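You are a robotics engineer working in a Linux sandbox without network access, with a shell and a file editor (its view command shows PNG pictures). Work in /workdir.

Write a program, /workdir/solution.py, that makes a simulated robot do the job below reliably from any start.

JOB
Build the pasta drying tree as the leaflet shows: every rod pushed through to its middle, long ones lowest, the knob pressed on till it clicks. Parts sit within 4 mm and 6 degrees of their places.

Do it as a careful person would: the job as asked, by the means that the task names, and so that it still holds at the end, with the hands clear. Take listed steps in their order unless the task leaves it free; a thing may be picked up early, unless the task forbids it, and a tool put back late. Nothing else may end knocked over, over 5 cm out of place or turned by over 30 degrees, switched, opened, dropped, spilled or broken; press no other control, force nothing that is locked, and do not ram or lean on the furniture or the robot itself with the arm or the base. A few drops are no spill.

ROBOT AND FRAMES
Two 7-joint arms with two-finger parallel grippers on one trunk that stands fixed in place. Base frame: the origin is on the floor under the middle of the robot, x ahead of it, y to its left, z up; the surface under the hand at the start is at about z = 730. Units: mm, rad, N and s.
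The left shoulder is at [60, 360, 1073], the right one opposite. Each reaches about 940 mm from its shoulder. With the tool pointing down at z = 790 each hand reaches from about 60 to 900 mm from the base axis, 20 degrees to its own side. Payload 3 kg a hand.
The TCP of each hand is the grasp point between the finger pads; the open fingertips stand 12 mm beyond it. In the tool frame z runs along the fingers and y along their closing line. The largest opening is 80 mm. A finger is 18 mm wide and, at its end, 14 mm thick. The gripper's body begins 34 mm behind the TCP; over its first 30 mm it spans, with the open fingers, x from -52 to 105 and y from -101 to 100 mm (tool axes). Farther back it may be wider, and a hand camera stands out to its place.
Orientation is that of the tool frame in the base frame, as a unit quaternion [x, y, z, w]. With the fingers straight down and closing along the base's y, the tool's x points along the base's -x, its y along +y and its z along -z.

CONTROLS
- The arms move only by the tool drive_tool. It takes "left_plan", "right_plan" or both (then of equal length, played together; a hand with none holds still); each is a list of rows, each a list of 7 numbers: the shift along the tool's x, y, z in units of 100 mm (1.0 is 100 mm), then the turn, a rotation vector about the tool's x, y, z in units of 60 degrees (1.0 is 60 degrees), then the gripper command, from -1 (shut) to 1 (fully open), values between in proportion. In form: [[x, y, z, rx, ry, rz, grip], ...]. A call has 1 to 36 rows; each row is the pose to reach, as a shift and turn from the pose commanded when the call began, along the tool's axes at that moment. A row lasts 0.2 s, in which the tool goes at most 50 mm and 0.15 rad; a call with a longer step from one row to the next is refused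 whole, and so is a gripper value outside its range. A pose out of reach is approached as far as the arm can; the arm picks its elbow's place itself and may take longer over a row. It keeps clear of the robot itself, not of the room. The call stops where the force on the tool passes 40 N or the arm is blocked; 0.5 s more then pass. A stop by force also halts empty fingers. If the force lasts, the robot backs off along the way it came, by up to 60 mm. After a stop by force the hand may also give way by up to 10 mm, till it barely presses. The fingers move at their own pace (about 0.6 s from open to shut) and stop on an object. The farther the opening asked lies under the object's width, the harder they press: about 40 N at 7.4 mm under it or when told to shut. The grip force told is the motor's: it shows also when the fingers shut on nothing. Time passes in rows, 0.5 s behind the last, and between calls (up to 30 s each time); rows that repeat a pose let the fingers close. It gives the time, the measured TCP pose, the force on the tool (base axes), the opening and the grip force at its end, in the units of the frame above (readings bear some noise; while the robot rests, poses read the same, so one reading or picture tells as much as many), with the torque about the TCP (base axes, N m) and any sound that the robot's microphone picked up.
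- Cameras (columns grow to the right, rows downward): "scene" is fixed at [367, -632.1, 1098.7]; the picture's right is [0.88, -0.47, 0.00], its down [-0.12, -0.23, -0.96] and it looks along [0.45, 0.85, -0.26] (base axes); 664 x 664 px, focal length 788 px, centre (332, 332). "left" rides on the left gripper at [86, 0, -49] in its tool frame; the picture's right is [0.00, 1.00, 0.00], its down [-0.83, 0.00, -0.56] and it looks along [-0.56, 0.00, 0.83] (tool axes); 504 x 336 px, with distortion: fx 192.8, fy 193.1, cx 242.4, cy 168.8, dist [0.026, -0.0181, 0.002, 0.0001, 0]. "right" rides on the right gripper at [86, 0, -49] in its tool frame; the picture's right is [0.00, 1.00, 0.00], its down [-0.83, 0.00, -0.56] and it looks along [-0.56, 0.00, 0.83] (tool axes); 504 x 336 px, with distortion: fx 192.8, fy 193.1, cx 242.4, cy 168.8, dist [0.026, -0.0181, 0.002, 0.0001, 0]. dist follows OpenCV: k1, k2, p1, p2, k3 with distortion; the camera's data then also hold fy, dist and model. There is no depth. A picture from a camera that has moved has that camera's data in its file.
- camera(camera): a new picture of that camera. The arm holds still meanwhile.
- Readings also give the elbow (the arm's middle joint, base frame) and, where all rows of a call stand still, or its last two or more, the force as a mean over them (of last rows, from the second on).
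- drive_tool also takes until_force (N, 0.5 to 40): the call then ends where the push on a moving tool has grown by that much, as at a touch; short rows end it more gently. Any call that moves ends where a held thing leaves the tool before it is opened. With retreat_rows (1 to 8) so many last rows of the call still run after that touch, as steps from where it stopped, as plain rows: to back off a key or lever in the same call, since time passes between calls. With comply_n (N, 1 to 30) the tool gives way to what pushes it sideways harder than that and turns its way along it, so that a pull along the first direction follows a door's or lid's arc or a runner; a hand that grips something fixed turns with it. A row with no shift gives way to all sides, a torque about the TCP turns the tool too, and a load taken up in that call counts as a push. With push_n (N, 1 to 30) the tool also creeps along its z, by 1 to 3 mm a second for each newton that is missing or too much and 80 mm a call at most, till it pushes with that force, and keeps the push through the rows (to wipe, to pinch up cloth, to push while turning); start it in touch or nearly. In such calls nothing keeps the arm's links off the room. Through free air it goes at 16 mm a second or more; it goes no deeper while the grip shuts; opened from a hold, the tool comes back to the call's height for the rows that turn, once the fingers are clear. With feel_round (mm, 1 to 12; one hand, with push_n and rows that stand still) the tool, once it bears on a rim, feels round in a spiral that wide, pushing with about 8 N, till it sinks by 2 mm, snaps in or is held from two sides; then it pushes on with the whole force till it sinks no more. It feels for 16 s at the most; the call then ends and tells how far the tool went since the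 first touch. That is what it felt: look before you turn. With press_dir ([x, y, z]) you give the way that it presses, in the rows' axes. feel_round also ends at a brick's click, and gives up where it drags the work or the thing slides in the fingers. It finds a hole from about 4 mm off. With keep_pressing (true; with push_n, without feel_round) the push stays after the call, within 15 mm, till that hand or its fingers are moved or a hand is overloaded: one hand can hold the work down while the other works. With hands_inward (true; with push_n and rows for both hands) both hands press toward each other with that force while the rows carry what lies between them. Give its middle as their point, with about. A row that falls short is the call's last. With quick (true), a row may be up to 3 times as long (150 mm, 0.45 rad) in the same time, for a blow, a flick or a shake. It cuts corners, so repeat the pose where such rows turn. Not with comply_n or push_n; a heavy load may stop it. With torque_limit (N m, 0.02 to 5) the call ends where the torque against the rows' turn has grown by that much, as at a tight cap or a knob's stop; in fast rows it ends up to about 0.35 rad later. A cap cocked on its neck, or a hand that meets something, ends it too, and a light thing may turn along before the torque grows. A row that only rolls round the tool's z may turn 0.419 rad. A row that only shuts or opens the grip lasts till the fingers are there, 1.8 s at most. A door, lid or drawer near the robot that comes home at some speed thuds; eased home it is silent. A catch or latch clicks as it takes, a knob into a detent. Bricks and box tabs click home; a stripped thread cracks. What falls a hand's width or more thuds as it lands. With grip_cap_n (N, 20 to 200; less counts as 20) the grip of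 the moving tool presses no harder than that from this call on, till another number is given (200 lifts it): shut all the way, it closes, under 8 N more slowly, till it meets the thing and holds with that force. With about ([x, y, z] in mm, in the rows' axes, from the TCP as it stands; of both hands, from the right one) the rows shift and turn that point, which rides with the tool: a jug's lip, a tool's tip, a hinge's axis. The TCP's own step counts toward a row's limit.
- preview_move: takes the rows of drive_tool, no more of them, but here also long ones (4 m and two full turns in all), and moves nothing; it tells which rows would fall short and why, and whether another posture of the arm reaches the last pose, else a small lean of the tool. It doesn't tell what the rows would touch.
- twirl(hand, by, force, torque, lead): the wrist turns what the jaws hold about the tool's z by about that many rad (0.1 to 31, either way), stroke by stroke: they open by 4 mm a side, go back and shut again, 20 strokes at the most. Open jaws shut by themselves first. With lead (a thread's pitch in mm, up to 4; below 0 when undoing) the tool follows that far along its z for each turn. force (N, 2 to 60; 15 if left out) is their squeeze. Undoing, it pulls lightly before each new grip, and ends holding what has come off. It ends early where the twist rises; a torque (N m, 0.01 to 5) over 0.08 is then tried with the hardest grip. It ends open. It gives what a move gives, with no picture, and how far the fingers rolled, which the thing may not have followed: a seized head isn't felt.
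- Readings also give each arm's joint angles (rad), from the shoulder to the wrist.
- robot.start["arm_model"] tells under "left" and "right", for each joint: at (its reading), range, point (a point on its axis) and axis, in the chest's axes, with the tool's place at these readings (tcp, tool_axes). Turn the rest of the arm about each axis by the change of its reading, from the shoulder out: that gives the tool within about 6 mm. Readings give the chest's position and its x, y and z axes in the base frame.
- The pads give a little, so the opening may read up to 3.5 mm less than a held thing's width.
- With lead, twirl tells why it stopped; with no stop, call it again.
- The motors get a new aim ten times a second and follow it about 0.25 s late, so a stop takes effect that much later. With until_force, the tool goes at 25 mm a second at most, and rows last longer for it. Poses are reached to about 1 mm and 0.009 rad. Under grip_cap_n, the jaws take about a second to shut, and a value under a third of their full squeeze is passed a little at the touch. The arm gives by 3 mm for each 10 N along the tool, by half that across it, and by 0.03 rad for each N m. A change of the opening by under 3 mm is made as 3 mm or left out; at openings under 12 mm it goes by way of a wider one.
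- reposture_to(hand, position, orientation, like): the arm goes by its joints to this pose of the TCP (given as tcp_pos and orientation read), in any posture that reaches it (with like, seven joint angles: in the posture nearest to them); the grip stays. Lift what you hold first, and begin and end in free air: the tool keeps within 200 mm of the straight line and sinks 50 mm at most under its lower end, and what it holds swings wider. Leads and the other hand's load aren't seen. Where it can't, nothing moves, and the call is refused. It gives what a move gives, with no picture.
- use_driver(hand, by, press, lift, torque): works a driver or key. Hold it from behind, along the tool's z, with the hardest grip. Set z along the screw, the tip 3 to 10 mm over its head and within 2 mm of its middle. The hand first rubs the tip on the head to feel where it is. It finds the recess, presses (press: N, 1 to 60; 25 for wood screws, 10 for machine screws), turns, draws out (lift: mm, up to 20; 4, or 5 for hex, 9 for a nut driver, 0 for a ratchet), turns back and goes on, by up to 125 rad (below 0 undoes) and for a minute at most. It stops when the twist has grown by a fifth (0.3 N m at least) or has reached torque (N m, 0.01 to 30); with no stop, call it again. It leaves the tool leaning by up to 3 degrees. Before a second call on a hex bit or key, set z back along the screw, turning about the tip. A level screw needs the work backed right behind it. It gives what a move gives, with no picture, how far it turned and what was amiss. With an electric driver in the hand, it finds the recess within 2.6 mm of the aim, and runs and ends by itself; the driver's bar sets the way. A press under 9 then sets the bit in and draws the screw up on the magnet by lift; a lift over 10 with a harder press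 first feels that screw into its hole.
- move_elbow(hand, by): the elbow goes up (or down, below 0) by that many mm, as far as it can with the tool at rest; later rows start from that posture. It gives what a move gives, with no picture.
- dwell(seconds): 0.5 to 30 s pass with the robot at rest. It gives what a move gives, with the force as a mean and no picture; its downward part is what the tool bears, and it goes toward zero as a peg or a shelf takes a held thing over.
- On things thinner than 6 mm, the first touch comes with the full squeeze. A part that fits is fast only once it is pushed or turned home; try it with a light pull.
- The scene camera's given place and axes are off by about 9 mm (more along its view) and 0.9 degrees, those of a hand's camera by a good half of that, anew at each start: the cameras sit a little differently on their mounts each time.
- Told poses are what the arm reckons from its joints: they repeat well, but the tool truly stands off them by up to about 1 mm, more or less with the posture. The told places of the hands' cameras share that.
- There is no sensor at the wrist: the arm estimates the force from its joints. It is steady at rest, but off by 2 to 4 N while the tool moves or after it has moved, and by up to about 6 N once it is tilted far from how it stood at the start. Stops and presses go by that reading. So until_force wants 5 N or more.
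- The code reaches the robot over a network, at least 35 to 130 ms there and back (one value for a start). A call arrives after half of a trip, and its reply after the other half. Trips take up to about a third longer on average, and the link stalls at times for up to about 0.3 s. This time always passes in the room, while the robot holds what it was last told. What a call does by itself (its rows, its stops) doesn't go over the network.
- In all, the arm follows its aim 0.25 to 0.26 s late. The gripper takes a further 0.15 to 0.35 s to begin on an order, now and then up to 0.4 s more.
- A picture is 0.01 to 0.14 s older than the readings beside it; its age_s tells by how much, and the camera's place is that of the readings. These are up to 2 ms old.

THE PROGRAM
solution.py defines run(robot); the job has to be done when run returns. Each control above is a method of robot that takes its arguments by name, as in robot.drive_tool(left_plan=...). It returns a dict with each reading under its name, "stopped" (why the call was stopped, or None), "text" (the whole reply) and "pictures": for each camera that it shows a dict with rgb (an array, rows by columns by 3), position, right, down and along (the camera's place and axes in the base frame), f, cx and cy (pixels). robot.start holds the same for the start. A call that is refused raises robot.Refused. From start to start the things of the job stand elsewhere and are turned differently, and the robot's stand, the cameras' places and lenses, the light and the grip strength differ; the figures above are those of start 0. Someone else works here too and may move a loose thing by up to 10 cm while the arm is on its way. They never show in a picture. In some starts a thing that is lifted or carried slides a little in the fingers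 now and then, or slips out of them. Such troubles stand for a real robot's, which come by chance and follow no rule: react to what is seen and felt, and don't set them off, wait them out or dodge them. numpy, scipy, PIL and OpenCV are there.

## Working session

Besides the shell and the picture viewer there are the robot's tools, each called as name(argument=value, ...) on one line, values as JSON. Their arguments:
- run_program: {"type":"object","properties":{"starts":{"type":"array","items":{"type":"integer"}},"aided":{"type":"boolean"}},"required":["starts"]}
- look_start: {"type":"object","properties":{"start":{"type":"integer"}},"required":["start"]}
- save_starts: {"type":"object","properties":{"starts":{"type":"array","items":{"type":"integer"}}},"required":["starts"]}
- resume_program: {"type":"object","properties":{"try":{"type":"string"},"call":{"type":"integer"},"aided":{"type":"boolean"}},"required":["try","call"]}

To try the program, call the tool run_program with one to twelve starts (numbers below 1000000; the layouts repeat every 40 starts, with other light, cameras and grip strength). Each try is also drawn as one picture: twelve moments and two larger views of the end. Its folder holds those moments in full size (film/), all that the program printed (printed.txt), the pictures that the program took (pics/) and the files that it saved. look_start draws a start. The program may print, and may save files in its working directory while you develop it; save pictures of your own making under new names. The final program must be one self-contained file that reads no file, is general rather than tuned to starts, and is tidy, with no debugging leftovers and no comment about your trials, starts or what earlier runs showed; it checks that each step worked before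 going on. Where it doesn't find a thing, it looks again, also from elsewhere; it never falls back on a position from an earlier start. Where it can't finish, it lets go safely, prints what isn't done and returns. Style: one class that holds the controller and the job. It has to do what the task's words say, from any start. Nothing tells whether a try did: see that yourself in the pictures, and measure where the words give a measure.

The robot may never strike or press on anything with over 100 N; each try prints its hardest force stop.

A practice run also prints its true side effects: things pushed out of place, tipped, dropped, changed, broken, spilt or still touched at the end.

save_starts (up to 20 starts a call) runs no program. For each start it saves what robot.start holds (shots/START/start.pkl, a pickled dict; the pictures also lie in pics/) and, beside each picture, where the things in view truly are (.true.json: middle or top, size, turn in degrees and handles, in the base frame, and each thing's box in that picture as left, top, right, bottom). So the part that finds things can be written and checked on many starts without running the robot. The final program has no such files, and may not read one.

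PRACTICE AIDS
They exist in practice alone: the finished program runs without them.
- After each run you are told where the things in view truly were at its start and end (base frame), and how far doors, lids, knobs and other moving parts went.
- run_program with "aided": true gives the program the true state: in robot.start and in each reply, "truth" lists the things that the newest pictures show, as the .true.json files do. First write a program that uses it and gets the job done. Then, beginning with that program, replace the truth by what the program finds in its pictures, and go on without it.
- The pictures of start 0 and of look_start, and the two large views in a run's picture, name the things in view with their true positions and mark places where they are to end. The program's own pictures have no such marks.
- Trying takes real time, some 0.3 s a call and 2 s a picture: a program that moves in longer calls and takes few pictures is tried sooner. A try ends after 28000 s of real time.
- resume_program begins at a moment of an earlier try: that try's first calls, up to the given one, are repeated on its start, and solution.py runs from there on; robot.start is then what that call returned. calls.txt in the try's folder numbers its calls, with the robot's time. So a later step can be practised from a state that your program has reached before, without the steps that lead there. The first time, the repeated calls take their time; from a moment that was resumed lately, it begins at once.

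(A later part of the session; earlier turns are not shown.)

```bash
cd /workdir && cat dev/p2_vision.py
```

```text
# ---------------------------------------------------------------- edge models
# An edge sample is a row: point, tangent, the normals of the two faces that meet there, the way out
# of its tone, its tone, and when it shows: as an outline only, with either face, or with both faces.
OUTLINE, CREASE, INLAY = range(3)
TONES = ("wood", "white", "dark", "red", "green", "yellow")


def samples(point, tangent, face_a, face_b, tone, shows, out=None):
    vectors = np.broadcast_arrays(point, tangent, face_a, face_b, np.add(face_a, face_b) if out is None else out)
    rows = np.concatenate(vectors, -1).reshape(-1, 15)
    return np.c_[rows, np.tile((TONES.index(tone), shows), (len(rows), 1))]


def box_edges(centre, half, tone, spacing, trim=1.5, shows=CREASE):
    rows = []
    for k, a, b in itertools.product(range(3), (-1, 1), (-1, 1)):
        along, face_a, face_b = np.roll(np.eye(3), -k, 0) * ((1,), (a,), (b,))
        if half[k] > trim:
            run = np.linspace(trim - half[k], half[k] - trim, int(2 * half[k] / spacing) + 2)
            rows.append(samples(centre + (face_a + face_b) * half + run[:, None] * along, along, face_a, face_b, tone, shows))
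    return np.vstack(rows)


def ring(count, offset=0.0):
    angles = (np.arange(count) + offset) * 2 * np.pi / count
    return np.c_[np.cos(angles), np.sin(angles), np.zeros(count)]


def turned_edges(outline, tones, spacing):
    """Edges of a turned piece; its outline (z, radius) has one tone for each stretch."""
    outline = np.array(outline, float)
    slopes = unit(np.diff(outline, axis=0))
    faces = [lambda out, s=s: out * s[0] - Z * s[1] for s in slopes]
    rows, out, coarse = [], ring(36), ring(24)
    for k, tone in enumerate(tones):
        count = max(int((outline[k + 1, 0] - outline[k, 0]) / spacing + 0.5), 0)
        for share in (np.arange(count) + 0.5) / max(count, 1):
            z, radius = outline[k] + share * (outline[k + 1] - outline[k])
            rows.append(samples(out * radius + z * Z, Z * slopes[k, 0] + out * slopes[k, 1],
                                faces[k](ring(36, -0.5)), faces[k](ring(36, 0.5)), tone, OUTLINE))
        if k and np.cross(np.r_[slopes[k - 1], 0], np.r_[slopes[k], 0])[2] < 0:
            rows.append(samples(coarse * outline[k, 1] + outline[k, 0] * Z, np.cross(Z, coarse),
                                faces[k - 1](coarse), faces[k](coarse), tone, OUTLINE))
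    return np.vstack(rows)


def pit_edges(wall, out, up, bevel):
    """Where the dark of a bevelled hole ends: below the bevel, or on the rim where that hides the bevel."""
    return np.r_[samples(wall - up * bevel, np.cross(up, out), up, unit(up - out), "dark", INLAY, out),
                 samples(wall + out * bevel, np.cross(up, out), up, unit(up - out), "dark", OUTLINE, out)]


def bore_mouths():
    """Poses of the twelve bore mouths on the post, z out of the face."""
    return [frame(height * Z + side * POST_HALF * np.eye(3)[axis], side * np.eye(3)[axis], Z)
            for height, axis, _ in BORES for side in (1, -1)]


def edges_of(kind):
    if kind == "board":
        return box_edges(-Z * (BOARD_Z - TABLE_Z) / 2, (*BOARD_HALF, (BOARD_Z - TABLE_Z) / 2), "dark", 12, 20, OUTLINE)
    if kind == "leaflet":
        sheet = box_edges(Z * LEAFLET_SIZE[1] / 2, (0.2, LEAFLET_SIZE[0] / 2, LEAFLET_SIZE[1] / 2), "white", 12, 5, OUTLINE)
        sheet[:, :15] = (sheet[:, :15].reshape(-1, 3) @ turn(Y, LEAFLET_LEAN)[:3, :3].T).reshape(-1, 15)
        return sheet
    if kind == "foot":
        rim = box_edges(0 * Z, (*SOCKET_HALF, 0), "dark", 2, 2)
        rim = rim[rim[:, 14] > 0]
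        return np.r_[box_edges(-Z * FOOT_HEIGHT / 2, (FOOT_HALF, FOOT_HALF, FOOT_HEIGHT / 2), "white", 4, 3),
                     pit_edges(rim[:, :3], rim[:, 12:15] - Z, Z, SOCKET_BEVEL)]
    if kind == "post":
        peg = [(POST_LENGTH + 1, PEG_RADIUS), (POST_LENGTH + PEG_LENGTH - 1.2, PEG_RADIUS),
               (POST_LENGTH + PEG_LENGTH, PEG_RADIUS - 1.2), (POST_LENGTH + PEG_LENGTH, 0)]
        rows = [box_edges(Z * POST_LENGTH / 2, (POST_HALF, POST_HALF, POST_LENGTH / 2), "wood", 4),
                turned_edges(peg, ["wood"] * 3, 3)]
        tenon = box_edges(-Z * TENON_LENGTH / 2, (*TENON_HALF, TENON_LENGTH / 2), "wood", 3, 2.5, OUTLINE)
        rows.append(tenon[tenon[:, 2] < -1])
        rows += [pit_edges(apply(mouth, ring(16) * BORE_RADIUS), ring(16) @ mouth[:3, :3].T, mouth[:3, 2], BORE_BEVEL)
                 for mouth in bore_mouths()]
        return np.vstack(rows)
    if kind == "knob":
        return turned_edges([(0, 0), *KNOB_OUTLINE], ["red"] * len(KNOB_OUTLINE), 2.5)
    end, tip = ROD_LENGTH[kind] / 2, ROD_LENGTH[kind] / 2 - ROD_TIP
    half = [(tip, ROD_RADIUS), (end - ROD_BEVEL, ROD_RADIUS), (end, ROD_RADIUS - ROD_BEVEL), (end, 0)]
    outline = [(-z, radius) for z, radius in half[::-1]] + half
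    return np.vstack([turned_edges(outline, [kind] * 3 + ["wood"] + [kind] * 3, 5)]
                     + [samples(ring(24) * ROD_RADIUS + side * tip * Z, np.cross(Z, ring(24)), ring(24), ring(24), kind, INLAY, -side * Z)
                        for side in (1, -1)])


EDGES = {kind: edges_of(kind) for kind in ("board", "leaflet", "foot", "post", "knob", *ROD_LENGTH)}

# ---------------------------------------------------------------- pictures
# Whatever a fit may move is a node with a pose. A chain of nodes leads from the base frame to a camera
# or to a part; a "stand" is a hand at the time of a picture.
GAMMA = 1.5  # With this power of the pixel values a blurred edge stays in its place.


def ramp(value, low, high):
    return np.clip((value - low) / (high - low), 0, 1)


def tones_of(rgb):
    """How much each pixel looks like each of the TONES."""
    hue, saturation, value = cv2.split(cv2.cvtColor(cv2.GaussianBlur(np.float32(rgb), (0, 0), 0.7), cv2.COLOR_RGB2HSV))
    hue = (hue + 60) % 360 - 60
    coloured = ramp(saturation * value, 0.035, 0.08)
    return np.dstack([
        ramp(hue, 12, 20) * ramp(hue, 48, 41) * ramp(saturation, 0.12, 0.28) * coloured,
        ramp(saturation, 0.4, 0.24) * ramp(value, 0.28, 0.5),
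        ramp(value, 0.5, 0.3),
        ramp(hue, -35, -20) * ramp(hue, 16, 9) * ramp(saturation, 0.35, 0.55) * coloured,
        ramp(hue, 70, 90) * ramp(hue, 170, 150) * ramp(saturation, 0.2, 0.38) * coloured,
        ramp(hue, 38, 43) * ramp(hue, 75, 65) * ramp(saturation, 0.35, 0.55) * ramp(value, 0.15, 0.3)]).astype(np.float32)


def make_view(picture, chain, stands, screens):
    rgb = np.asarray(picture["rgb"], np.float32) / 255
    return SimpleNamespace(rgb=rgb ** GAMMA, tones=tones_of(rgb * chain[-1].gain), chain=chain, stands=stands, screens=screens,
                           focal=np.array((picture["f"], picture.get("fy", picture["f"]))),
                           centre=np.array((picture["cx"], picture["cy"])), dist=np.array(picture.get("dist", [0.0] * 5)))


def balance_white(views, neutral):
    """Sets the gains of the views' camera so that these points come out grey."""
    colours = []
    for view in views:
        pixels, seen = project(view, neutral)
        colours.append(read(cv2.blur(view.rgb, (3, 3)), pixels[None])[0][seen] ** (1 / GAMMA) + 1e-3)
    colours = np.vstack(colours)
    colours = colours[(colours.max(1) < 0.98) & (colours.min(1) > 0.55 * colours.max(1))]
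    if len(colours) > 20:
        gain = views[0].chain[-1].gain = 1 / np.median(colours / colours.mean(1, keepdims=True), 0)
        for view in views:
            view.tones = tones_of(view.rgb ** (1 / GAMMA) * gain)


def told_pose(picture):
    return frame(picture["position"], picture["along"], np.array(picture["right"]))


def end_of(chain):
    return np.linalg.multi_dot([np.eye(4), np.eye(4)] + [node.pose for node in chain])


def chain_of(part, view):
    return [part] if part.hand is None else [view.stands[part.hand.side], part]


def project(view, points):
    """Pixels of points in the base frame, and which of them are in the picture."""
    local = apply(inv(end_of(view.chain)), points)
    x, y = np.moveaxis(np.clip(local[..., :2] / np.maximum(local[..., 2:], 1), -2, 2), -1, 0)
    k1, k2, p1, p2, k3 = view.dist
    r2 = x * x + y * y
    radial = 1 + r2 * (k1 + r2 * (k2 + r2 * k3))
    pixels = view.centre + view.focal * np.stack([x * radial + 2 * p1 * x * y + p2 * (r2 + 2 * x * x),
                                                  y * radial + 2 * p2 * x * y + p1 * (r2 + 2 * y * y)], -1)
    inside = (local[..., 2] > 15) & (r2 < 2.7) & (pixels > 2).all(-1) & (pixels < np.array(view.rgb.shape[1::-1]) - 3).all(-1)
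    return pixels, inside


def rays_of(view, pixels):
    lens = np.array([(view.focal[0], 0, view.centre[0]), (0, view.focal[1], view.centre[1]), Z])
    flat = cv2.undistortPoints(np.reshape(pixels, (-1, 1, 2)).astype(float), lens, view.dist)[:, 0]
    return unit(np.c_[flat, np.ones(len(flat))]) @ end_of(view.chain)[:3, :3].T


def read(image, pixels):
    """The image's values at a two-dimensional array of pixels."""
    return cv2.remap(image, pixels.astype(np.float32), None, cv2.INTER_LINEAR, borderMode=cv2.BORDER_REPLICATE)


def hidden(eye, points, blocks):
    """Which points lie in or behind the blocks."""
    covered = np.zeros(points.shape[:-1], bool)
    for T, half, radius in blocks:
        start, way = (eye - T[:3, 3]) @ T[:3, :3], (points - eye) @ T[:3, :3] + 1e-9
        if (abs(start) > half + radius).any():
            a, b = (-half - radius - start) / way, (half + radius - start) / way
            enter, leave = np.minimum(a, b).max(-1), np.maximum(a, b).min(-1)
            covered |= (enter < leave) & (enter < 1) & (leave > 0)
    return covered


def showing(view, part, scenery):
    """The edge samples of a part that the view should show; other parts of the scenery may hide some."""
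    T, eye = end_of(chain_of(part, view)), end_of(view.chain)[:3, 3]
    edges = EDGES[part.kind]
    sight = apply(inv(T), eye) - edges[:, :3]
    distance = np.linalg.norm(sight, axis=1)
    facing = np.einsum("nfk,nk->nf", edges[:, 6:12].reshape(-1, 2, 3), sight) / distance[:, None]
    front = facing > 0
    thin = (front & (facing * 30 * view.focal[0] < 4 * distance[:, None])).any(1)
    face_on = facing[:, 0] > 0.3
    chosen = np.choose(edges[:, 16].astype(int), (front[:, 0] != front[:, 1], front.any(1) & ~thin, face_on & front[:, 1]))
    if part.kind != "board":
        chosen &= face_on | (edges[:, 15] != TONES.index("dark"))
    edges = edges[chosen & (abs((sight * edges[:, 3:6]).sum(1)) < 0.998 * distance)]
    points = apply(T, edges[:, :3])
    screens = view.screens + [(B, half, radius + 0.8) for other in scenery if other is not part and other.kind != "board"
                              for B, half, radius in part_blocks(other.kind, end_of(chain_of(other, view)))]
    seen = project(view, points)[1] & ~hidden(eye, points, screens)
    if part.kind == "post":
        seen &= (edges[:, 16] == INLAY) | ~hidden(eye, points, [(*part_blocks("post", T)[0][:2], -0.1)])
    return edges[seen]


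def match_edges(view, part, edges, reach):
    """For each edge sample: its point, how its pixel moves across the edge with that point, how far off
    the picture's edge is, and how clear that edge is (0 to 1). The unit is a pixel; close by it is more."""
    T = end_of(chain_of(part, view))
    points = apply(T, edges[:, :3])
    pixels = project(view, points)[0]
    slope = np.stack([project(view, points + 0.05 * axis)[0] - pixels for axis in np.eye(3)], -1) / 0.05
    along = unit(np.einsum("nij,nj->ni", slope, edges[:, 3:6] @ T[:3, :3].T) + 1e-9)
    across = along[:, ::-1] * (1, -1)
    across *= np.sign(np.einsum("ni,nij,nj->n", across, slope, edges[:, 12:15] @ T[:3, :3].T) + 1e-12)[:, None]
    stride = np.maximum(0.7 * np.linalg.norm(np.einsum("ni,nij->nj", across, slope), axis=1, keepdims=True), 1)
    offsets = np.arange(-int(2 * reach) - 7, int(2 * reach) + 8) / 2
    line = pixels[:, None] + offsets[:, None] * (across * stride)[:, None]
    colour = sum(read(view.rgb, line + shift * along[:, None]) for shift in (-1, 0, 1)) / 3
    change = np.linalg.norm(ndimage.gaussian_filter1d(colour, 1.2, axis=1, order=1), axis=-1)
    contrast = change / (ndimage.gaussian_filter1d(colour.max(-1), 2, axis=1) + 0.02) ** (1 - 1 / GAMMA)
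    tones = read(view.tones, line)
    tone = np.take_along_axis(tones, edges[:, 15, None, None].astype(int), 2)[..., 0]
    if part.hand and part.kind in ROD_LENGTH:  # Seen lengthwise, a rod may glare.
        grazing = abs(unit(points - end_of(view.chain)[:3, 3]) @ T[:3, 2]) > 0.85
        tone = np.minimum(tone + grazing[:, None] * tones[..., TONES.index("white")], 1)
    inner, outer = np.roll(tone, 3, 1), np.roll(tone, -3, 1)
    plain = np.isin(edges[:, 15], (TONES.index("wood"), TONES.index("white")))[:, None]
    clear = contrast / (contrast + 0.03) * (0.15 + 0.85 * inner) * (1 - np.where(plain, 0.35, 0.7) * outer)
    peak = (change >= np.roll(change, 1, 1)) & (change > np.roll(change, -1, 1)) & (abs(offsets) <= reach + 0.5)
    best = np.argmax(peak * clear * np.exp(-0.5 * (offsets / reach) ** 2), 1).clip(1, len(offsets) - 2)
    rows = np.arange(len(best))
    before, here, after = (change[rows, best + k] for k in (-1, 0, 1))
    off = offsets[best] + 0.25 * np.clip((after - before) / np.maximum(2 * here - before - after, 1e-6), -1, 1)
    return points, np.einsum("ni,nij->nj", across, slope) / stride, off, clear[rows, best] * peak[rows, best]


def fit(views, parts, free, scenery=(), reaches=(6, 4, 2.5, 1.5, 1.5)):
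    """Moves the free nodes till the parts' edges lie on those of the views.

    free pairs each node with how far it may shift along and turn about its parent's axes.
    """
    means = [getattr(node, "told", node.pose) for node, _ in free]
    weights = np.concatenate([np.asarray(leeway, float) ** -2 for _, leeway in free])
    slot = {id(node): 6 * k for k, (node, _) in enumerate(free)}
    for reach in reaches:
        rows, misses, clarity = [np.zeros((0, len(weights)))], [[]], [[]]
        for view, part in itertools.product(views, parts):
            edges = showing(view, part, scenery)
            if not len(edges):
                continue
            points, slope, off, clear = match_edges(view, part, edges, reach)
            J = np.zeros((len(points), len(weights)))
            for sign, chain in ((1, chain_of(part, view)), (-1, view.chain)):
                for k, node in enumerate(chain):
                    if id(node) in slot:
                        axes, pivot = end_of(chain[:k])[:3, :3], end_of(chain[:k + 1])[:3, 3]
                        J[:, slot[id(node)]:slot[id(node)] + 6] += sign * np.c_[slope @ axes, np.cross(points - pivot, slope) @ axes]
            rows.append(J), misses.append(off), clarity.append(clear)
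        J, off, clear = np.vstack(rows), np.concatenate(misses), np.concatenate(clarity)
        drift = np.concatenate([np.r_[node.pose[:3, 3] - mean[:3, 3], step_of(node.pose @ inv(mean))[3:]]
                                for (node, _), mean in zip(free, means)])
        step = np.zeros(len(weights))
        for width in (reach, reach / 2, reach / 3, reach / 3):
            weight = clear / (1 + ((off - J @ step) / width) ** 2) ** 2 / width
            step = np.linalg.solve(J.T @ (J * weight[:, None]) + np.diag(weights), J.T @ (weight * off) - weights * drift)
        for (node, _), move in zip(free, step.reshape(-1, 6)):
            node.pose = pose(node.pose[:3, 3] + move[:3], nudge(move)[:3, :3] @ node.pose[:3, :3])
    for (node, _), mean in zip(free, means):
        if getattr(node, "kind", None) in ROUND:
            node.pose = frame(node.pose[:3, 3], node.pose[:3, 2], mean[:3, 0])


def support(views, part, scenery=(), reach=1.0):
    """How well the views bear out a part's pose (0 to 1), and by how many edge samples."""
    clarity = [[]]
    for view in views:
        edges = showing(view, part, scenery)
        if len(edges):
            off, clear = match_edges(view, part, edges, 1.5 * reach)[2:]
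            clarity.append(clear * np.exp(-0.5 * (off / reach) ** 2))
    clarity = np.concatenate(clarity)
    return clarity.sum() / (len(clarity) + 10), len(clarity)


# ---------------------------------------------------------------- finding things
FLAT = (15, 15, 0.05, 1e-4, 1e-4, 0.1)
FREE = (8, 8, 8, 0.2, 0.2, 0.2)
RESTING = (6, 6, 0.7, 0.01, 0.01, 0.15)
STANDING = (2, 2, 0.3, 0.005, 0.005, 0.03)
STAND = (0.6, 0.6, 0.6, 0.002, 0.002, 0.002)
SURE = 0.3  # The least support with which a part counts as seen.


def new_part(kind, T):
    return SimpleNamespace(kind=kind, pose=T, hand=None)


def best_place(views, mix, height, pattern, yaws):
    """The level pose at this height where a pattern of rectangles (centre, half size, weight) best meets
    a mix of tones, and its score."""
    cell = 4.0
    grid = np.dstack(np.meshgrid(np.arange(350, 1400, cell), np.arange(-700, 900, cell), [height], indexing="ij"))
    total, count = 0.0, 0.3
    for view in views:
        pixels, seen = project(view, grid)
        seen &= ~hidden(end_of(view.chain)[:3, 3], grid, view.screens)
        total, count = total + seen * read(view.tones @ np.float32([mix.get(tone, 0) for tone in TONES]), pixels), count + seen
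    span = int(max(np.hypot(*np.add(np.abs(centre), half)) for centre, half, _ in pattern) / cell)
    around = np.moveaxis(np.mgrid[-span:span + 1, -span:span + 1], 0, -1) * cell
    best = (-np.inf, None)
    for yaw in yaws:
        local = around @ turn(Z, yaw)[:2, :2]
        patches = [(abs(local - centre) < half).all(-1) for centre, half, _ in pattern]
        kernel = sum(patch * weight / patch.sum() for patch, (_, _, weight) in zip(patches, pattern))
        score = cv2.filter2D(total / count, -1, kernel, borderType=cv2.BORDER_CONSTANT)
        at = np.unravel_index(score.argmax(), score.shape)
        best = max(best, (score[at], pose(grid[at]) @ turn(Z, yaw)), key=lambda pair: pair[0])
    return best


def bands(half, offset, width, weight):
    """Four rectangles along the sides of a rectangle."""
    return ([((side * (half[0] + offset), 0), (width / 2, half[1]), weight / 4) for side in (1, -1)]
            + [((0, side * (half[1] + offset)), (half[0], width / 2), weight / 4) for side in (1, -1)])


def find_foot(views):
    pattern = bands((55, 55), -10, 40, 1) + bands((FOOT_HALF, FOOT_HALF), 25, 20, -1)
    score, T = best_place(views, {"white": 1, "dark": -1}, BOARD_Z + FOOT_HEIGHT / 2, pattern, np.arange(-45, 45, 5) * DEG)
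    return new_part("foot", shifted(T, Z * FOOT_HEIGHT / 2)) if score > 0.6 else None


def find_board(views):
    pattern = bands(BOARD_HALF, -12, 20, 1) + bands(BOARD_HALF, 15, 20, -1) + [((0, 0), BOARD_HALF, 1)]
    score, T = best_place(views, {"dark": 1, "wood": -1}, BOARD_Z - 3, pattern, np.arange(-30, 31, 1.5) * DEG)
    return new_part("board", shifted(T, 3 * Z)) if score > 0.8 else None


def find_leaflet(views):
    half = LEAFLET_SIZE[0] / 2
    pattern = [((30, 0), (26, half), 1), ((-20, 0), (16, half), -0.6)] + [((20, side * (half + 35)), (20, 20), -0.2) for side in (1, -1)]
    score, T = best_place(views, {"white": 1, "wood": -1, "dark": -0.3}, TABLE_Z, pattern, np.arange(-45, 46, 3) * DEG)
    leaflet = new_part("leaflet", T)
    fit(views, [leaflet], [(leaflet, FLAT)], (), (12, 8, 6, 4, 3, 2))
    return leaflet if support(views, leaflet, (), 2)[0] > 0.15 else None


def pit_map(view):
    """How much each pixel looks like a bore: a small dark spot in wood."""
    size = int(22 * view.focal[0] / max(np.linalg.norm(end_of(view.chain)[:3, 3] - (800, 150, 780)), 250)) | 1
    disc = cv2.getStructuringElement(cv2.MORPH_ELLIPSE, (size, size))
    light = cv2.GaussianBlur(view.rgb[..., 0], (0, 0), 0.7) + 0.01
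    darker = 1 - light / cv2.morphologyEx(light, cv2.MORPH_CLOSE, disc)
    return ramp(darker, 0.3, 0.8) * ramp(cv2.blur(view.tones[..., TONES.index("wood")], (size, size)), 0.25, 0.5)


def spots(views, maps, areas, most):
    """Points on which blobs of several views agree, the surest first; areas bounds a blob's square mm."""
    lines = []
    for view, image in zip(views, maps):
        _, _, stats, centres = cv2.connectedComponentsWithStats((image > 0.45).astype(np.uint8))
        keep = (stats[1:, cv2.CC_STAT_AREA] >= 4) & (stats[1:, cv2.CC_STAT_AREA] < 6000)
        if keep.any():
            camera, rays = end_of(view.chain), rays_of(view, centres[1:][keep])
            lines.append((camera[:3, 3], rays, stats[1:, cv2.CC_STAT_AREA][keep] * (rays @ camera[:3, 2]) ** 3 / view.focal[0] ** 2))
    points = [np.zeros((0, 3))]
    for (eye_a, a, size_a), (eye_b, b, size_b) in itertools.combinations(lines, 2):
        cosine, base_a, base_b = a @ b.T, (a @ (eye_b - eye_a))[:, None], b @ (eye_b - eye_a)
        far_a = (base_a - cosine * base_b) / (1.000001 - cosine ** 2)
        far_b = cosine * far_a - base_b
        on_a, on_b = eye_a + a[:, None] * far_a[..., None], eye_b + b * far_b[..., None]
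        good = (np.linalg.norm(on_a - on_b, axis=-1) < 4) & (abs(cosine) < 0.985) & (far_a > 0) & (far_b > 0)
        for area in (size_a[:, None] * far_a ** 2, size_b * far_b ** 2):
            good &= (area > areas[0]) & (area < areas[1])
        points.append((on_a + on_b)[good] / 2)
    points = np.vstack(points)
    points = points[(abs(points - (800, 100, 870)) < (350, 750, 143)).all(1)]
    found = []
    while len(points) and len(found) < most:
        near = np.linalg.norm(points[:, None] - points, axis=-1) < 5
        group = near[near.sum(1).argmax()]
        found.append(points[group].mean(0))
        points = points[np.linalg.norm(points - found[-1], axis=1) > 7]
    return found


def probe(views, maps, points, normals=None):
    """How far the maps bear out sets of points (sets, points, 3), summed over the views that face them."""
    total = 0.0
    for view, image in zip(views, maps):
        eye = end_of(view.chain)[:3, 3]
        pixels, seen = project(view, points)
        seen &= ~hidden(eye, points, view.screens)
        if normals is not None:
            seen &= (unit(eye - points) * normals).sum(-1) > 0.35
        total = total + (seen * (read(image, pixels) - 0.25)).sum(1)
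    return total


def post_guesses(views):
    maps = [pit_map(view) for view in views]
    guesses = []
    for a, b in itertools.permutations(spots(views, maps, (20, 260), 30), 2):
        if abs(np.linalg.norm(b - a) - (BORES[2][0] - BORES[0][0])) < 4:
            level = frame(a, b - a, Z if abs(unit(b - a)[2]) < 0.7 else X)
            guesses += [level @ turn(Z, roll) @ pose((1 - POST_HALF, 0, -height)) @ turn(Z, axis * np.pi / 2)
                        for roll in np.arange(12) * 30 * DEG for height, axis, _ in BORES[:4]]
    guesses = [T for T in guesses if TABLE_Z - 8 < (moved_balls(T, part_balls("post")) @ (0, 0, 1, -1)).min() < BOARD_Z + 40]
    if not guesses:
        return []
    mouths = np.array(guesses)[:, None] @ np.array(bore_mouths())
    score = probe(views, [cv2.dilate(image, np.ones((3, 3))) for image in maps], mouths[..., :3, 3] - mouths[..., :3, 2], mouths[..., :3, 2])
    return [guesses[k] for k in np.argsort(-score)]


def rod_guesses(views, kind):
    maps = [np.ascontiguousarray(view.tones[..., TONES.index(kind)]) for view in views]
    return [frame((a + b) / 2, b - a, Z + 0.01 * X) for a, b in itertools.combinations(spots(views, maps, (60, 800), 12), 2)
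            if abs(np.linalg.norm(b - a) - ROD_LENGTH[kind] + ROD_TIP) < 9]


def knob_guesses(views, scenery):
    maps = [np.ascontiguousarray(view.tones[..., TONES.index("red")]) for view in views]
    ways = [*(ring(8) - 0.09 * Z), Z]
    rods = [shape for rod in scenery if rod.kind == "red" and rod.hand is None for shape in part_blocks(rod.kind, rod.pose)]
    return [frame(spot, way, Z + 0.01 * X) @ pose(-22 * Z) for spot in spots(views, maps, (550, 2400), 12)
            if clearance(np.r_[spot, 0][None], rods) > 8 for way in ways]


def same_place(a, b):
    centre = Z * (POST_LENGTH / 2 if a.kind == "post" else 0)
    tilt = abs(a.pose[:3, 2] @ b.pose[:3, 2]) if a.kind in ROD_LENGTH else a.pose[:3, 2] @ b.pose[:3, 2]
    return np.linalg.norm(apply(a.pose, centre) - apply(b.pose, centre)) < 7 and tilt > 0.95


def find_parts(views, kind, scenery):
    """The parts of a kind that the views show and the scenery doesn't hold yet, the surest first."""
    guesses = post_guesses(views) if kind == "post" else knob_guesses(views, scenery) if kind == "knob" else rod_guesses(views, kind)
    tried, found = [other for other in scenery if other.kind == kind], []
    for T in guesses:
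        part = new_part(kind, T)
        if len(found) < 18 and not any(same_place(part, other) for other in tried):
            tried.append(new_part(kind, T))
            fit(views, [part], [(part, FREE)], scenery, (4, 3, 2, 1.5))
            part.support = support(views, part, scenery)[0]
            found.append(part)
    kept = [other for other in scenery if other.kind == kind]
    known = len(kept)
    for part in sorted(found, key=lambda part: -part.support):
        if part.support > SURE and not any(same_place(part, other) for other in kept):
            kept.append(part)
    return kept[known:]


def other_poses(part):
    """Poses to which a part may have slid in the fingers, or with which it could be mistaken."""
    T = part.pose
    if part.kind == "knob":
        ball = T @ pose(KNOB_BALL * Z)
        return [ball @ turn(axis, angle * DEG) @ pose(-KNOB_BALL * Z)
                for axis, angle in [(X, 180), *itertools.product((X, Y), (-50, -25, 25, 50))]]
    if part.hand is None:
        return [T @ pose(shift * Z) for shift in (-9, 9)]
    rolls = (-24, -12, 12, 24) if part.kind == "post" else ()
    return [T @ turn(Z, roll * DEG) for roll in rolls] + [
        turn(Y, angle * DEG) @ T @ pose(shift * Z) for angle in (0, -4, 4, -9, 9, -15, 15, -23, 23, -33, 33) for shift in (0, -9, 9)]


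def loosened(part, leeway=FREE):
    """A part with its leeway for a fit. A held rod is first set square between the pads, where it has to stay."""
    if part.hand and part.kind in ROD_LENGTH:
        position, axis, across = part.pose[:3, [3, 2, 0]].T * (1, 0, 1)
        part.pose, leeway = frame(position, axis, across), (8, 0.25, 8, 0.002, 0.2, 0.002)
    return part, leeway


def refit(views, part, leeway, scenery, starts=()):
    """Fits a part from its pose and from other starts, keeps the best, and gives its support."""
    results = []
    for k, part.pose in enumerate([part.pose, *starts]):
        fit(views, [part], [loosened(part, leeway)], scenery)
        results.append((support(views, part, scenery)[0], -k, part.pose))
    score, _, part.pose = max(results, key=lambda result: result[0] + 0.02 * (result[1] == 0))
    return score
```

```bash
cd /workdir && cat dev/p3_motion.py dev/p4_look.py
```

```text
class PastaTree:
    """The controller of both arms and the job."""

    def __init__(self, robot):
        self.robot = robot
        self.random = np.random.default_rng(0)
        self.arms = {}
        for side in SIDES:
            model = robot.start["arm_model"][side]
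            ends = np.array(model["range"]) * JOINT_SIGN[side][:, None]
            self.arms[side] = SimpleNamespace(
                side=side, shoulder=np.add(model["point"][0], robot.start["chest position"]),
                low=ends.min(1) + 0.04, high=ends.max(1) - 0.04, opening=80.0, held=None)
        self.clicked = False
        self.take_readings(robot.start)
        for arm in self.arms.values():
            arm.aim = arm.tool
        self.cameras = {name: SimpleNamespace(pose=T, told=T, gain=1.0) for name, T in
                        (("left", MOUNT), ("right", MOUNT), ("scene", told_pose(robot.start["pictures"]["scene"])))}
        self.parts = []
        self.keep_out = []
        self.near_edge = 0.0
        self.fixtures = [block(np.eye(4), (700, 0, TABLE_Z - 200), (1500, 1500, 200))]

    # ------------------------------------------------------------ driving the arms

    def take_readings(self, reply):
        self.reply = reply
        self.clicked |= bool(re.search(r"heard:.*(snap|click)", reply["text"]))
        for side, arm in self.arms.items():
            arm.tool = pose(reply[side + "_tcp_pos"], Rotation.from_quat(reply[side + "_orientation"]).as_matrix())
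            arm.q = np.array(reply[side + "_joint angles"]) * JOINT_SIGN[side]
            arm.width = reply[side + "_gripper_width"]
            arm.force = np.array(reply[side + "_wrist_force"])

    def drive(self, arm, tools, **options):
        """Plays these tool poses as rows. Tells whether the arm got through them."""
        for first in range(0, len(tools), 36):
            rows = [[*(step_of(inv(arm.aim) @ tool) / np.repeat((100, 60 * DEG), 3)).tolist(), arm.opening / 40 - 1]
                    for tool in tools[first:first + 36]]
            self.take_readings(self.robot.drive_tool(**{arm.side + "_plan": rows}, **options))
            if self.reply["stopped"] or "out of reach" in self.reply["text"]:
                arm.aim = arm.tool
                return False
            arm.aim = tools[first:first + 36][-1]
        return True

    @staticmethod
    def straight(start, end, stride=30.0):
        distance, angle = apart(start, end)
        count = int(np.ceil(max(distance / stride, angle / (stride * 0.004), 1e-6)))
        return [between(start, end, (k + 1) / count) for k in range(count)]

    def line(self, arm, tool, stride=30.0, **options):
        return self.drive(arm, self.straight(arm.aim, tool, stride), **options)

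    def set_jaws(self, arm, opening, **options):
        arm.opening = float(np.clip(opening, 0, 80))
        self.drive(arm, [arm.aim] * 2, **options)

    # ------------------------------------------------------------ keeping clear

    def other(self, arm):
        return self.arms[SIDES[arm.side == "left"]]

    def obstacles(self, arm, without=()):
        """Everything that this arm has to keep clear of, as blocks; without names parts or the other arm."""
        blocks, other = self.fixtures + self.keep_out, self.other(arm)
        if not among(other, without):
            blocks = blocks + arm_blocks(other, other.q)
        for part in self.parts:
            if part is not arm.held and not among(part, without):
                blocks = blocks + part_blocks(part.kind, self.place_of(part))
        return blocks

    def place_of(self, part):
        """A part's pose in the base frame; that of a held part is kept in the tool's frame."""
        return part.pose if part.hand is None else part.hand.aim @ part.pose

    @staticmethod
    def hand_shape(arm):
        shape = hand_balls(max(arm.opening, arm.width))
        return shape if arm.held is None else np.r_[shape, moved_balls(arm.held.pose, part_balls(arm.held.kind))]

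    @staticmethod
    def room(arm, q, shape, blocks):
        """The clearance of the whole arm at these postures; the links get an extra allowance."""
        links = link_poses(arm.shoulder, q)
        return np.minimum(clearance(moved_balls(links[..., 7, :, :], shape), blocks),
                          clearance(arm_balls(links), blocks) - 5)

    def good_postures(self, arm, tool, blocks, near=None):
        """Clear postures for a tool pose with their costs, the best first."""
        q = postures(arm, tool)
        gap = clearance(arm_balls(link_poses(arm.shoulder, q)), blocks)
        cost = strain(arm, q) + (np.maximum(45 - gap, 0) / 30) ** 2
        if near is not None:
            cost = cost + 0.04 * ((q - near) ** 2).sum(1)
        order = [k for k in np.argsort(cost) if gap[k] > 12]
        return q[order], cost[order]

    def posture_for(self, arm, tools, blocks, near=None):
        """The best posture at the first of these poses from which the arm can follow the others."""
        candidates, costs = self.good_postures(arm, tools[0], blocks, near)
        steps = [T for a, b in zip(tools, tools[1:]) for T in self.straight(a, b, 40)]
        best, tried = (None, np.inf), []
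        for q, cost in zip(candidates, costs):
            if cost >= best[1] or len(tried) == 4:
                break
            if any(abs(q - other).max() < 0.4 for other in tried):
                continue
            tried.append(q)
            path = follow(arm, q, [tools[0]] + steps)
            if path is not None and clearance(arm_balls(link_poses(arm.shoulder, path)), blocks).min() > 10:
                cost += strain(arm, path).max() - strain(arm, q)
                best = min(best, (q, cost), key=lambda pair: pair[1])
        return best

    def route(self, arm, goal):
        """Clear joint waypoints from here to the goal, or None; a load stays over the table if it can."""
        shape, blocks = self.hand_shape(arm), self.obstacles(arm)
        ends = np.array([arm.q, goal])
        end_tools = link_poses(arm.shoulder, ends)[:, 7]
        end_room = self.room(arm, ends, shape, blocks)
        nodes = list(ends)
        for q, tool in zip(ends, end_tools):
            for shift in (60 * Z, 140 * Z, 240 * Z, 120 * Z - 90 * X, -90 * tool[:3, 2], 80 * Z - 120 * tool[:3, 2]):
                path = follow(arm, q, self.straight(tool, shifted(tool, shift), 60))
                nodes += [] if path is None else [path[-1]]
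        pairs = self.random.integers(len(nodes), size=(2, 220))
        share = self.random.random((220, 1))
        mixed = np.array(nodes)[pairs[0]] * share + np.array(nodes)[pairs[1]] * (1 - share)
        scatter = self.random.normal(size=mixed.shape) * self.random.uniform(0.05, 0.45, (220, 1))
        nodes = np.r_[nodes, np.clip(mixed + scatter, arm.low + 0.1, arm.high - 0.1)]

        def is_clear(q, margin, over_table):
            tools = link_poses(arm.shoulder, q)[:, 7]
            away = np.linalg.norm(tools[:, None, :3, 3] - end_tools[:, :3, 3], axis=-1)
            clear = self.room(arm, q, shape, blocks) > np.minimum(margin, (end_room - 1.5 + 0.15 * away).min(1))
            if over_table:
                clear &= tools[:, 0, 3] > min(end_tools[:, 0, 3].min() - 25, self.near_edge + 60)
                clear &= tools[:, 2, 3] < end_tools[:, 2, 3].max() + 150
            return clear

        for margin, over_table in ((25, arm.held is not None), (15, False)):
            usable = nodes[is_clear(nodes, margin, over_table) | (np.arange(len(nodes)) < 2)]
            length = np.linalg.norm((usable[:, None] - usable) * (2, 2, 1.5, 1.5, 1, 1, 0.6), axis=-1) + 0.2
            checked = set()
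            for _ in range(250):
                _, before = csgraph.dijkstra(length, indices=1, return_predecessors=True)
                if before[0] < 0:
                    break
                path = [0]
                while path[-1] != 1:
                    path.append(before[path[-1]])
                for a, b in zip(path, path[1:]):
                    count = int(length[a, b] / 0.05) + 2
                    if (a, b) not in checked and not is_clear(np.linspace(usable[a], usable[b], count), margin, over_table).all():
                        length[a, b] = length[b, a] = 0
                        break
                    checked.add((a, b))
                else:
                    return usable[path[1:]]
        return None

    def travel(self, arm, goal, make_way=True):
        """Takes the arm through free air to a posture."""
        waypoints = self.route(arm, goal)
        if waypoints is None and make_way and self.other(arm).held is None:
            self.park(self.other(arm), make_way=False)
            waypoints = self.route(arm, goal)
        if waypoints is None:
            raise Setback(f"there is no clear way for the {arm.side} arm")
        for start, end in zip([arm.q, *waypoints], waypoints):
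            count = int(abs((end - start) * (1, 1, 1, 1, 0.8, 1, 0.5)).max() / 0.9) + 1
            for q in np.linspace(start, end, count + 1)[1:]:
                tool = link_poses(arm.shoulder, q)[7]
                try:
                    self.take_readings(self.robot.reposture_to(
                        hand=arm.side, position=tool[:3, 3].tolist(), like=(q * JOINT_SIGN[arm.side]).tolist(),
                        orientation=Rotation.from_matrix(tool[:3, :3]).as_quat().tolist()))
                    arm.aim = arm.tool if self.reply["stopped"] else tool
                except self.robot.Refused as refusal:
                    print('REFUSED', refusal)
                    count = int(abs(q - arm.q).max() / 0.04) + 1
                    self.drive(arm, list(link_poses(arm.shoulder, np.linspace(arm.q, q, count + 1)[1:])[:, 7]))
                if apart(arm.aim, tool)[0] > 5 or self.reply["stopped"]:
                    raise Setback(f"the {arm.side} arm stopped on its way: {self.reply['stopped']}")

    def park(self, arm, make_way=True):
        """Takes a hand up and aside; with a load it stays over the table."""
        side = np.sign(arm.shoulder[1])
        place = frame((430, 500 * side, 1110) if arm.held is None else (self.near_edge + 80, 300 * side, 1120), -Z, -X)
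        if apart(arm.aim, place)[0] > 10:
            q, _ = self.posture_for(arm, [place], self.obstacles(arm, [self.other(arm)]), arm.q)
            if q is None:
                raise Setback(f"the {arm.side} arm can't get out of the way")
            self.travel(arm, q, make_way)

    def sweep(self, arm, q, tools):
        """The postures along straight lines from q through these poses, or None if the arm can't follow."""
        ends = [link_poses(arm.shoulder, q)[7], *tools]
        return follow(arm, q, [T for a, b in zip(ends, ends[1:]) for T in self.straight(a, b, 40)])

    def approach(self, arm, plan):
        """Travels to where a plan begins, after the other arm has left the room that the plan needs."""
        other = self.other(arm)
        if self.room(arm, self.sweep(arm, plan.q, plan.tools), self.hand_shape(arm), arm_blocks(other, other.q)).min() < 20:
            self.park(other)
        self.travel(arm, plan.q)

    def withdraw(self, arm):
        """Draws an open hand back from whatever is near, along its fingers if that way is clear."""
        shape, blocks, back = self.hand_shape(arm), self.obstacles(arm), -arm.aim[:3, 2]

        def merit(tool):
            path = follow(arm, arm.q, np.linspace(arm.aim, tool, 9)[1:])
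            return -np.inf if path is None else np.minimum(self.room(arm, path, shape, blocks), 2).sum()

        self.line(arm, max((shifted(arm.aim, HOVER * unit(way)) for way in (back, back + Z, Z, Z - X, -X)), key=merit), 15)

    def take_viewpoint(self, arm, target, wish, distance, screens, reserved=(), unlike=()):
        """Brings a hand's camera to look at a point past the screens, from as near to the wished direction as it can."""
        shape, blocks = self.hand_shape(arm), [*self.obstacles(arm), *reserved]
        options = []
        for bearing, slope, far in itertools.product(np.arange(0, 360, 15) * DEG, np.arange(10, 86, 12.5) * DEG, (1, 1.25, 1.6)):
            along = np.array((np.cos(slope) * np.cos(bearing), np.cos(slope) * np.sin(bearing), -np.sin(slope)))
            cost = (angle_between(along, wish) / 0.45) ** 2 + 2 * (far - 1)
            options.append((cost, frame(target - along * distance * far, along, np.cross(Z, along))))
        best = (None, np.inf)
        for cost, camera in sorted(options, key=lambda option: option[0]):
            if cost > min(best[1], 16):
                break
            sight = np.linspace(camera[:3, 3], target - 25 * camera[:3, 2], 25)
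            if clearance(np.c_[sight, np.full(25, 8.0)], screens) < 0:
                continue
            for roll in np.arange(8) * 45 * DEG:
                tool = camera @ turn(Z, roll) @ turn(X, -5 * DEG) @ inv(self.cameras[arm.side].pose)
                total = cost + sum(4 * np.exp(-(apart(tool, other)[1] / 0.9) ** 2) for other in unlike)
                if total < best[1] and clearance(moved_balls(tool, shape), blocks) > 28:
                    q, extra = self.good_postures(arm, tool, blocks, arm.q)
                    if len(q) and total + extra[0] < best[1]:
                        best = (q[0], total + extra[0])
        if best[0] is None:
            raise Setback(f"the {arm.side} camera can't get a view")
        self.travel(arm, best[0], make_way=False)

    # ------------------------------------------------------------ looking

    def views_of(self, pictures):
        stands = {}
        for side, arm in self.arms.items():
            tool = told_pose(pictures[side]) @ inv(MOUNT) if side in pictures else arm.tool
            stands[side] = SimpleNamespace(pose=tool, told=tool)
        views = []
        for name, picture in pictures.items():
            screens = []
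            for side, arm in self.arms.items():
                screens += finger_blocks(stands[side].pose, arm.width)
                if side != name:
                    palm, _, *rest = arm_blocks(arm, arm.q)
                    screens += [palm] + [(T, half, 0.75 * radius) for T, half, radius in rest]
            chain = [stands[name], self.cameras[name]] if name in SIDES else [self.cameras[name]]
            views.append(make_view(picture, chain, stands, screens))
        return views

    def look(self, *names):
        return self.views_of({name: self.robot.camera(camera=name)["pictures"][name] for name in names})

    def overview(self, middle, scatter):
        """Pictures of the whole board from high up, taken from places that are scattered by so much."""
        self.keep_out = [block(pose((middle[0], middle[1], TABLE_Z)), (150, 0, 132), (330, 520, 132))]
        views = []
        try:
            for arm in self.arms.values():
                side, been = np.sign(arm.shoulder[1]), [arm.aim]
                for place, wish in (((20, 120), (0.2, 0.4)), ((60, 150), (0, 0)), ((20, 170), (0.25, -0.6))):
                    target = np.r_[middle[:2] + np.multiply(place, (1, side)) + self.random.uniform(-scatter, scatter, 2), BOARD_Z + 15]
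                    other = self.other(arm)
                    try:
                        self.take_viewpoint(arm, target, unit((wish[0], wish[1] * side, -1)), 340, arm_blocks(other, other.q), unlike=been)
                    except Setback:
                        if self.reply["stopped"]:
                            raise
                        continue
                    been.append(arm.aim)
                    views += self.look(arm.side)
        finally:
            self.keep_out = []
        return views + self.look("scene")

    def calibrate(self, views, parts, reaches):
        """Finds where the cameras really sit, together with the places of these resting parts."""
        free = [(part, FLAT if part.kind in ("foot", "board") else FREE) for part in parts]
        free += [(camera, (6, 6, 6, 0.012, 0.012, 0.012)) for camera in self.cameras.values()]
        if reaches[0] < 5:
            free += [(view.chain[0], STAND) for view in views if len(view.chain) > 1]
        fit(views, parts, free, self.parts or parts, reaches)

    def find_ground(self, views):
        """The board, the foot and the leaflet as the views show them; the first time the cameras are set by them."""
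        board, foot = find_board(views), find_foot(views)
        if board is None or foot is None:
            return []
        if self.parts:
            standing = [part for part in self.parts if part.kind in KIT]
            fit(views, [board, foot], [(board, FLAT), (foot, FLAT)], [foot, *standing], (10, 8, 6, 4, 3, 2, 1.5))
            before = self.find("foot").pose
            foot.pose = min((foot.pose @ turn(Z, k * np.pi / 2) for k in range(4)), key=lambda T: apart(T, before)[1])
        else:
            self.calibrate(views, [foot, board], (12, 10, 8, 6, 4, 3, 2))
            neutral = apply(foot.pose, np.r_[ring(20) * 35, ring(20) * 55, ring(40) * 125 - FOOT_HEIGHT * Z])
            for camera in self.cameras.values():
                balance_white([view for view in views if view.chain[-1] is camera], neutral)
            self.calibrate(views, [foot, board], (2, 1.5))
            foot.pose = max((foot.pose, foot.pose @ turn(Z, np.pi / 2)), key=lambda T: support(views, new_part("foot", T))[0])
        leaflet = find_leaflet(views) or next((part for part in self.parts if part.kind == "leaflet"), None)
        return [board, foot] + ([leaflet] if leaflet else [])

    def survey(self, attempt):
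        """Looks the table over and finds every part anew; while one is missing, it looks again from elsewhere."""
        first = not self.parts
        if first:
            views = self.views_of(self.robot.start["pictures"])
            rough = find_foot(views) or find_board(views)
            middle = rough.pose[:3, 3] if rough else np.array((750.0, 0, 0))
        else:
            views, middle = [], self.find("board").pose[:3, 3]
            for arm in sorted(self.arms.values(), key=lambda arm: arm.held is not None):
                self.park(arm)
        for scatter in (min(20 * attempt, 60), 100, 180):
            views = views[-7:] + self.overview(middle, scatter)
            found = self.find_ground(views)
            if not found:
                continue
            self.near_edge = found[0].pose[0, 3] - BOARD_HALF[0] - 50
            known = [part for part in self.parts if part.kind in KIT]
            kept = [part for part in known if part.hand or refit(views, part, FREE, found + known, other_poses(part)) > SURE]
            for kind, count in KIT.items():
                for part in kept:
                    if part.kind == kind and not any(other.kind == kind and same_place(part, other) for other in found):
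                        found.append(part)
                missing = count - sum(part.kind == kind for part in found)
                if missing:
                    found += find_parts(views, kind, found)[:missing]
            self.parts = found
            if first:
                self.calibrate(views, [part for part in found if part.kind not in ("leaflet", "knob")], (2, 1.5))
            if sum(part.kind in KIT for part in found) == len(STEPS):
                return
        if not self.parts:
            raise Setback("the board and the foot are not to be seen")

    def watch(self, step, arm):
        """Sets the free hand's camera to see from the side how the held part meets its place."""
        other, base = self.other(arm), self.find(step.base)
        now, place = self.place_of(arm.held), base.pose @ step.place
        way = place[:3, 3] - now[:3, 3]
        target = place[:3, 3] - (POST_HALF + 10) * unit(way) * (step.kind in ROD_LENGTH) + 10 * Z * (step.kind not in ROD_LENGTH)
        across = unit(np.cross(Z, target - (arm.aim @ MOUNT)[:3, 3]))
        across *= np.sign(across @ (target - other.shoulder))
        end = shifted(arm.aim, way)
        path = self.sweep(arm, arm.q, [end, end @ pose(-HOVER * Z)])
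        reserved = part_blocks(step.kind, shifted(now, way)) + [shape for q in ([] if path is None else path) for shape in arm_blocks(arm, q)]
        screens = arm_blocks(arm, arm.q) + [shape for part in self.parts if part.kind == "leaflet" for shape in part_blocks(part.kind, part.pose)]
        self.take_viewpoint(other, target, across - 0.45 * Z + self.random.normal(0, 0.08, 3), 160, screens, reserved)

    def measure(self, step, part, search=False):
        """Looks with both hands at a part and at what takes it. Gives the part's pose in the base frame."""
        views = self.look(*SIDES)
        bases = [self.find(kind) for kind in ("foot", "post") if kind in ("foot", step.base)]
        free = [(base, STANDING) for base in bases] + [(stand, STAND) for stand in views[0].stands.values()]
        before = part.pose
        for thorough in (search, True):
            if thorough:
                part.pose = before
                refit(views, part, FREE, self.parts, other_poses(part))
            fit(views, [part, *bases], [loosened(part), *free], self.parts)
            if min(support(views, thing, self.parts)[0] for thing in (part, bases[-1])) > SURE:
                return end_of(chain_of(part, views[0]))
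        raise Setback(f"the {step.base} or the part for it is not where it should be")
```

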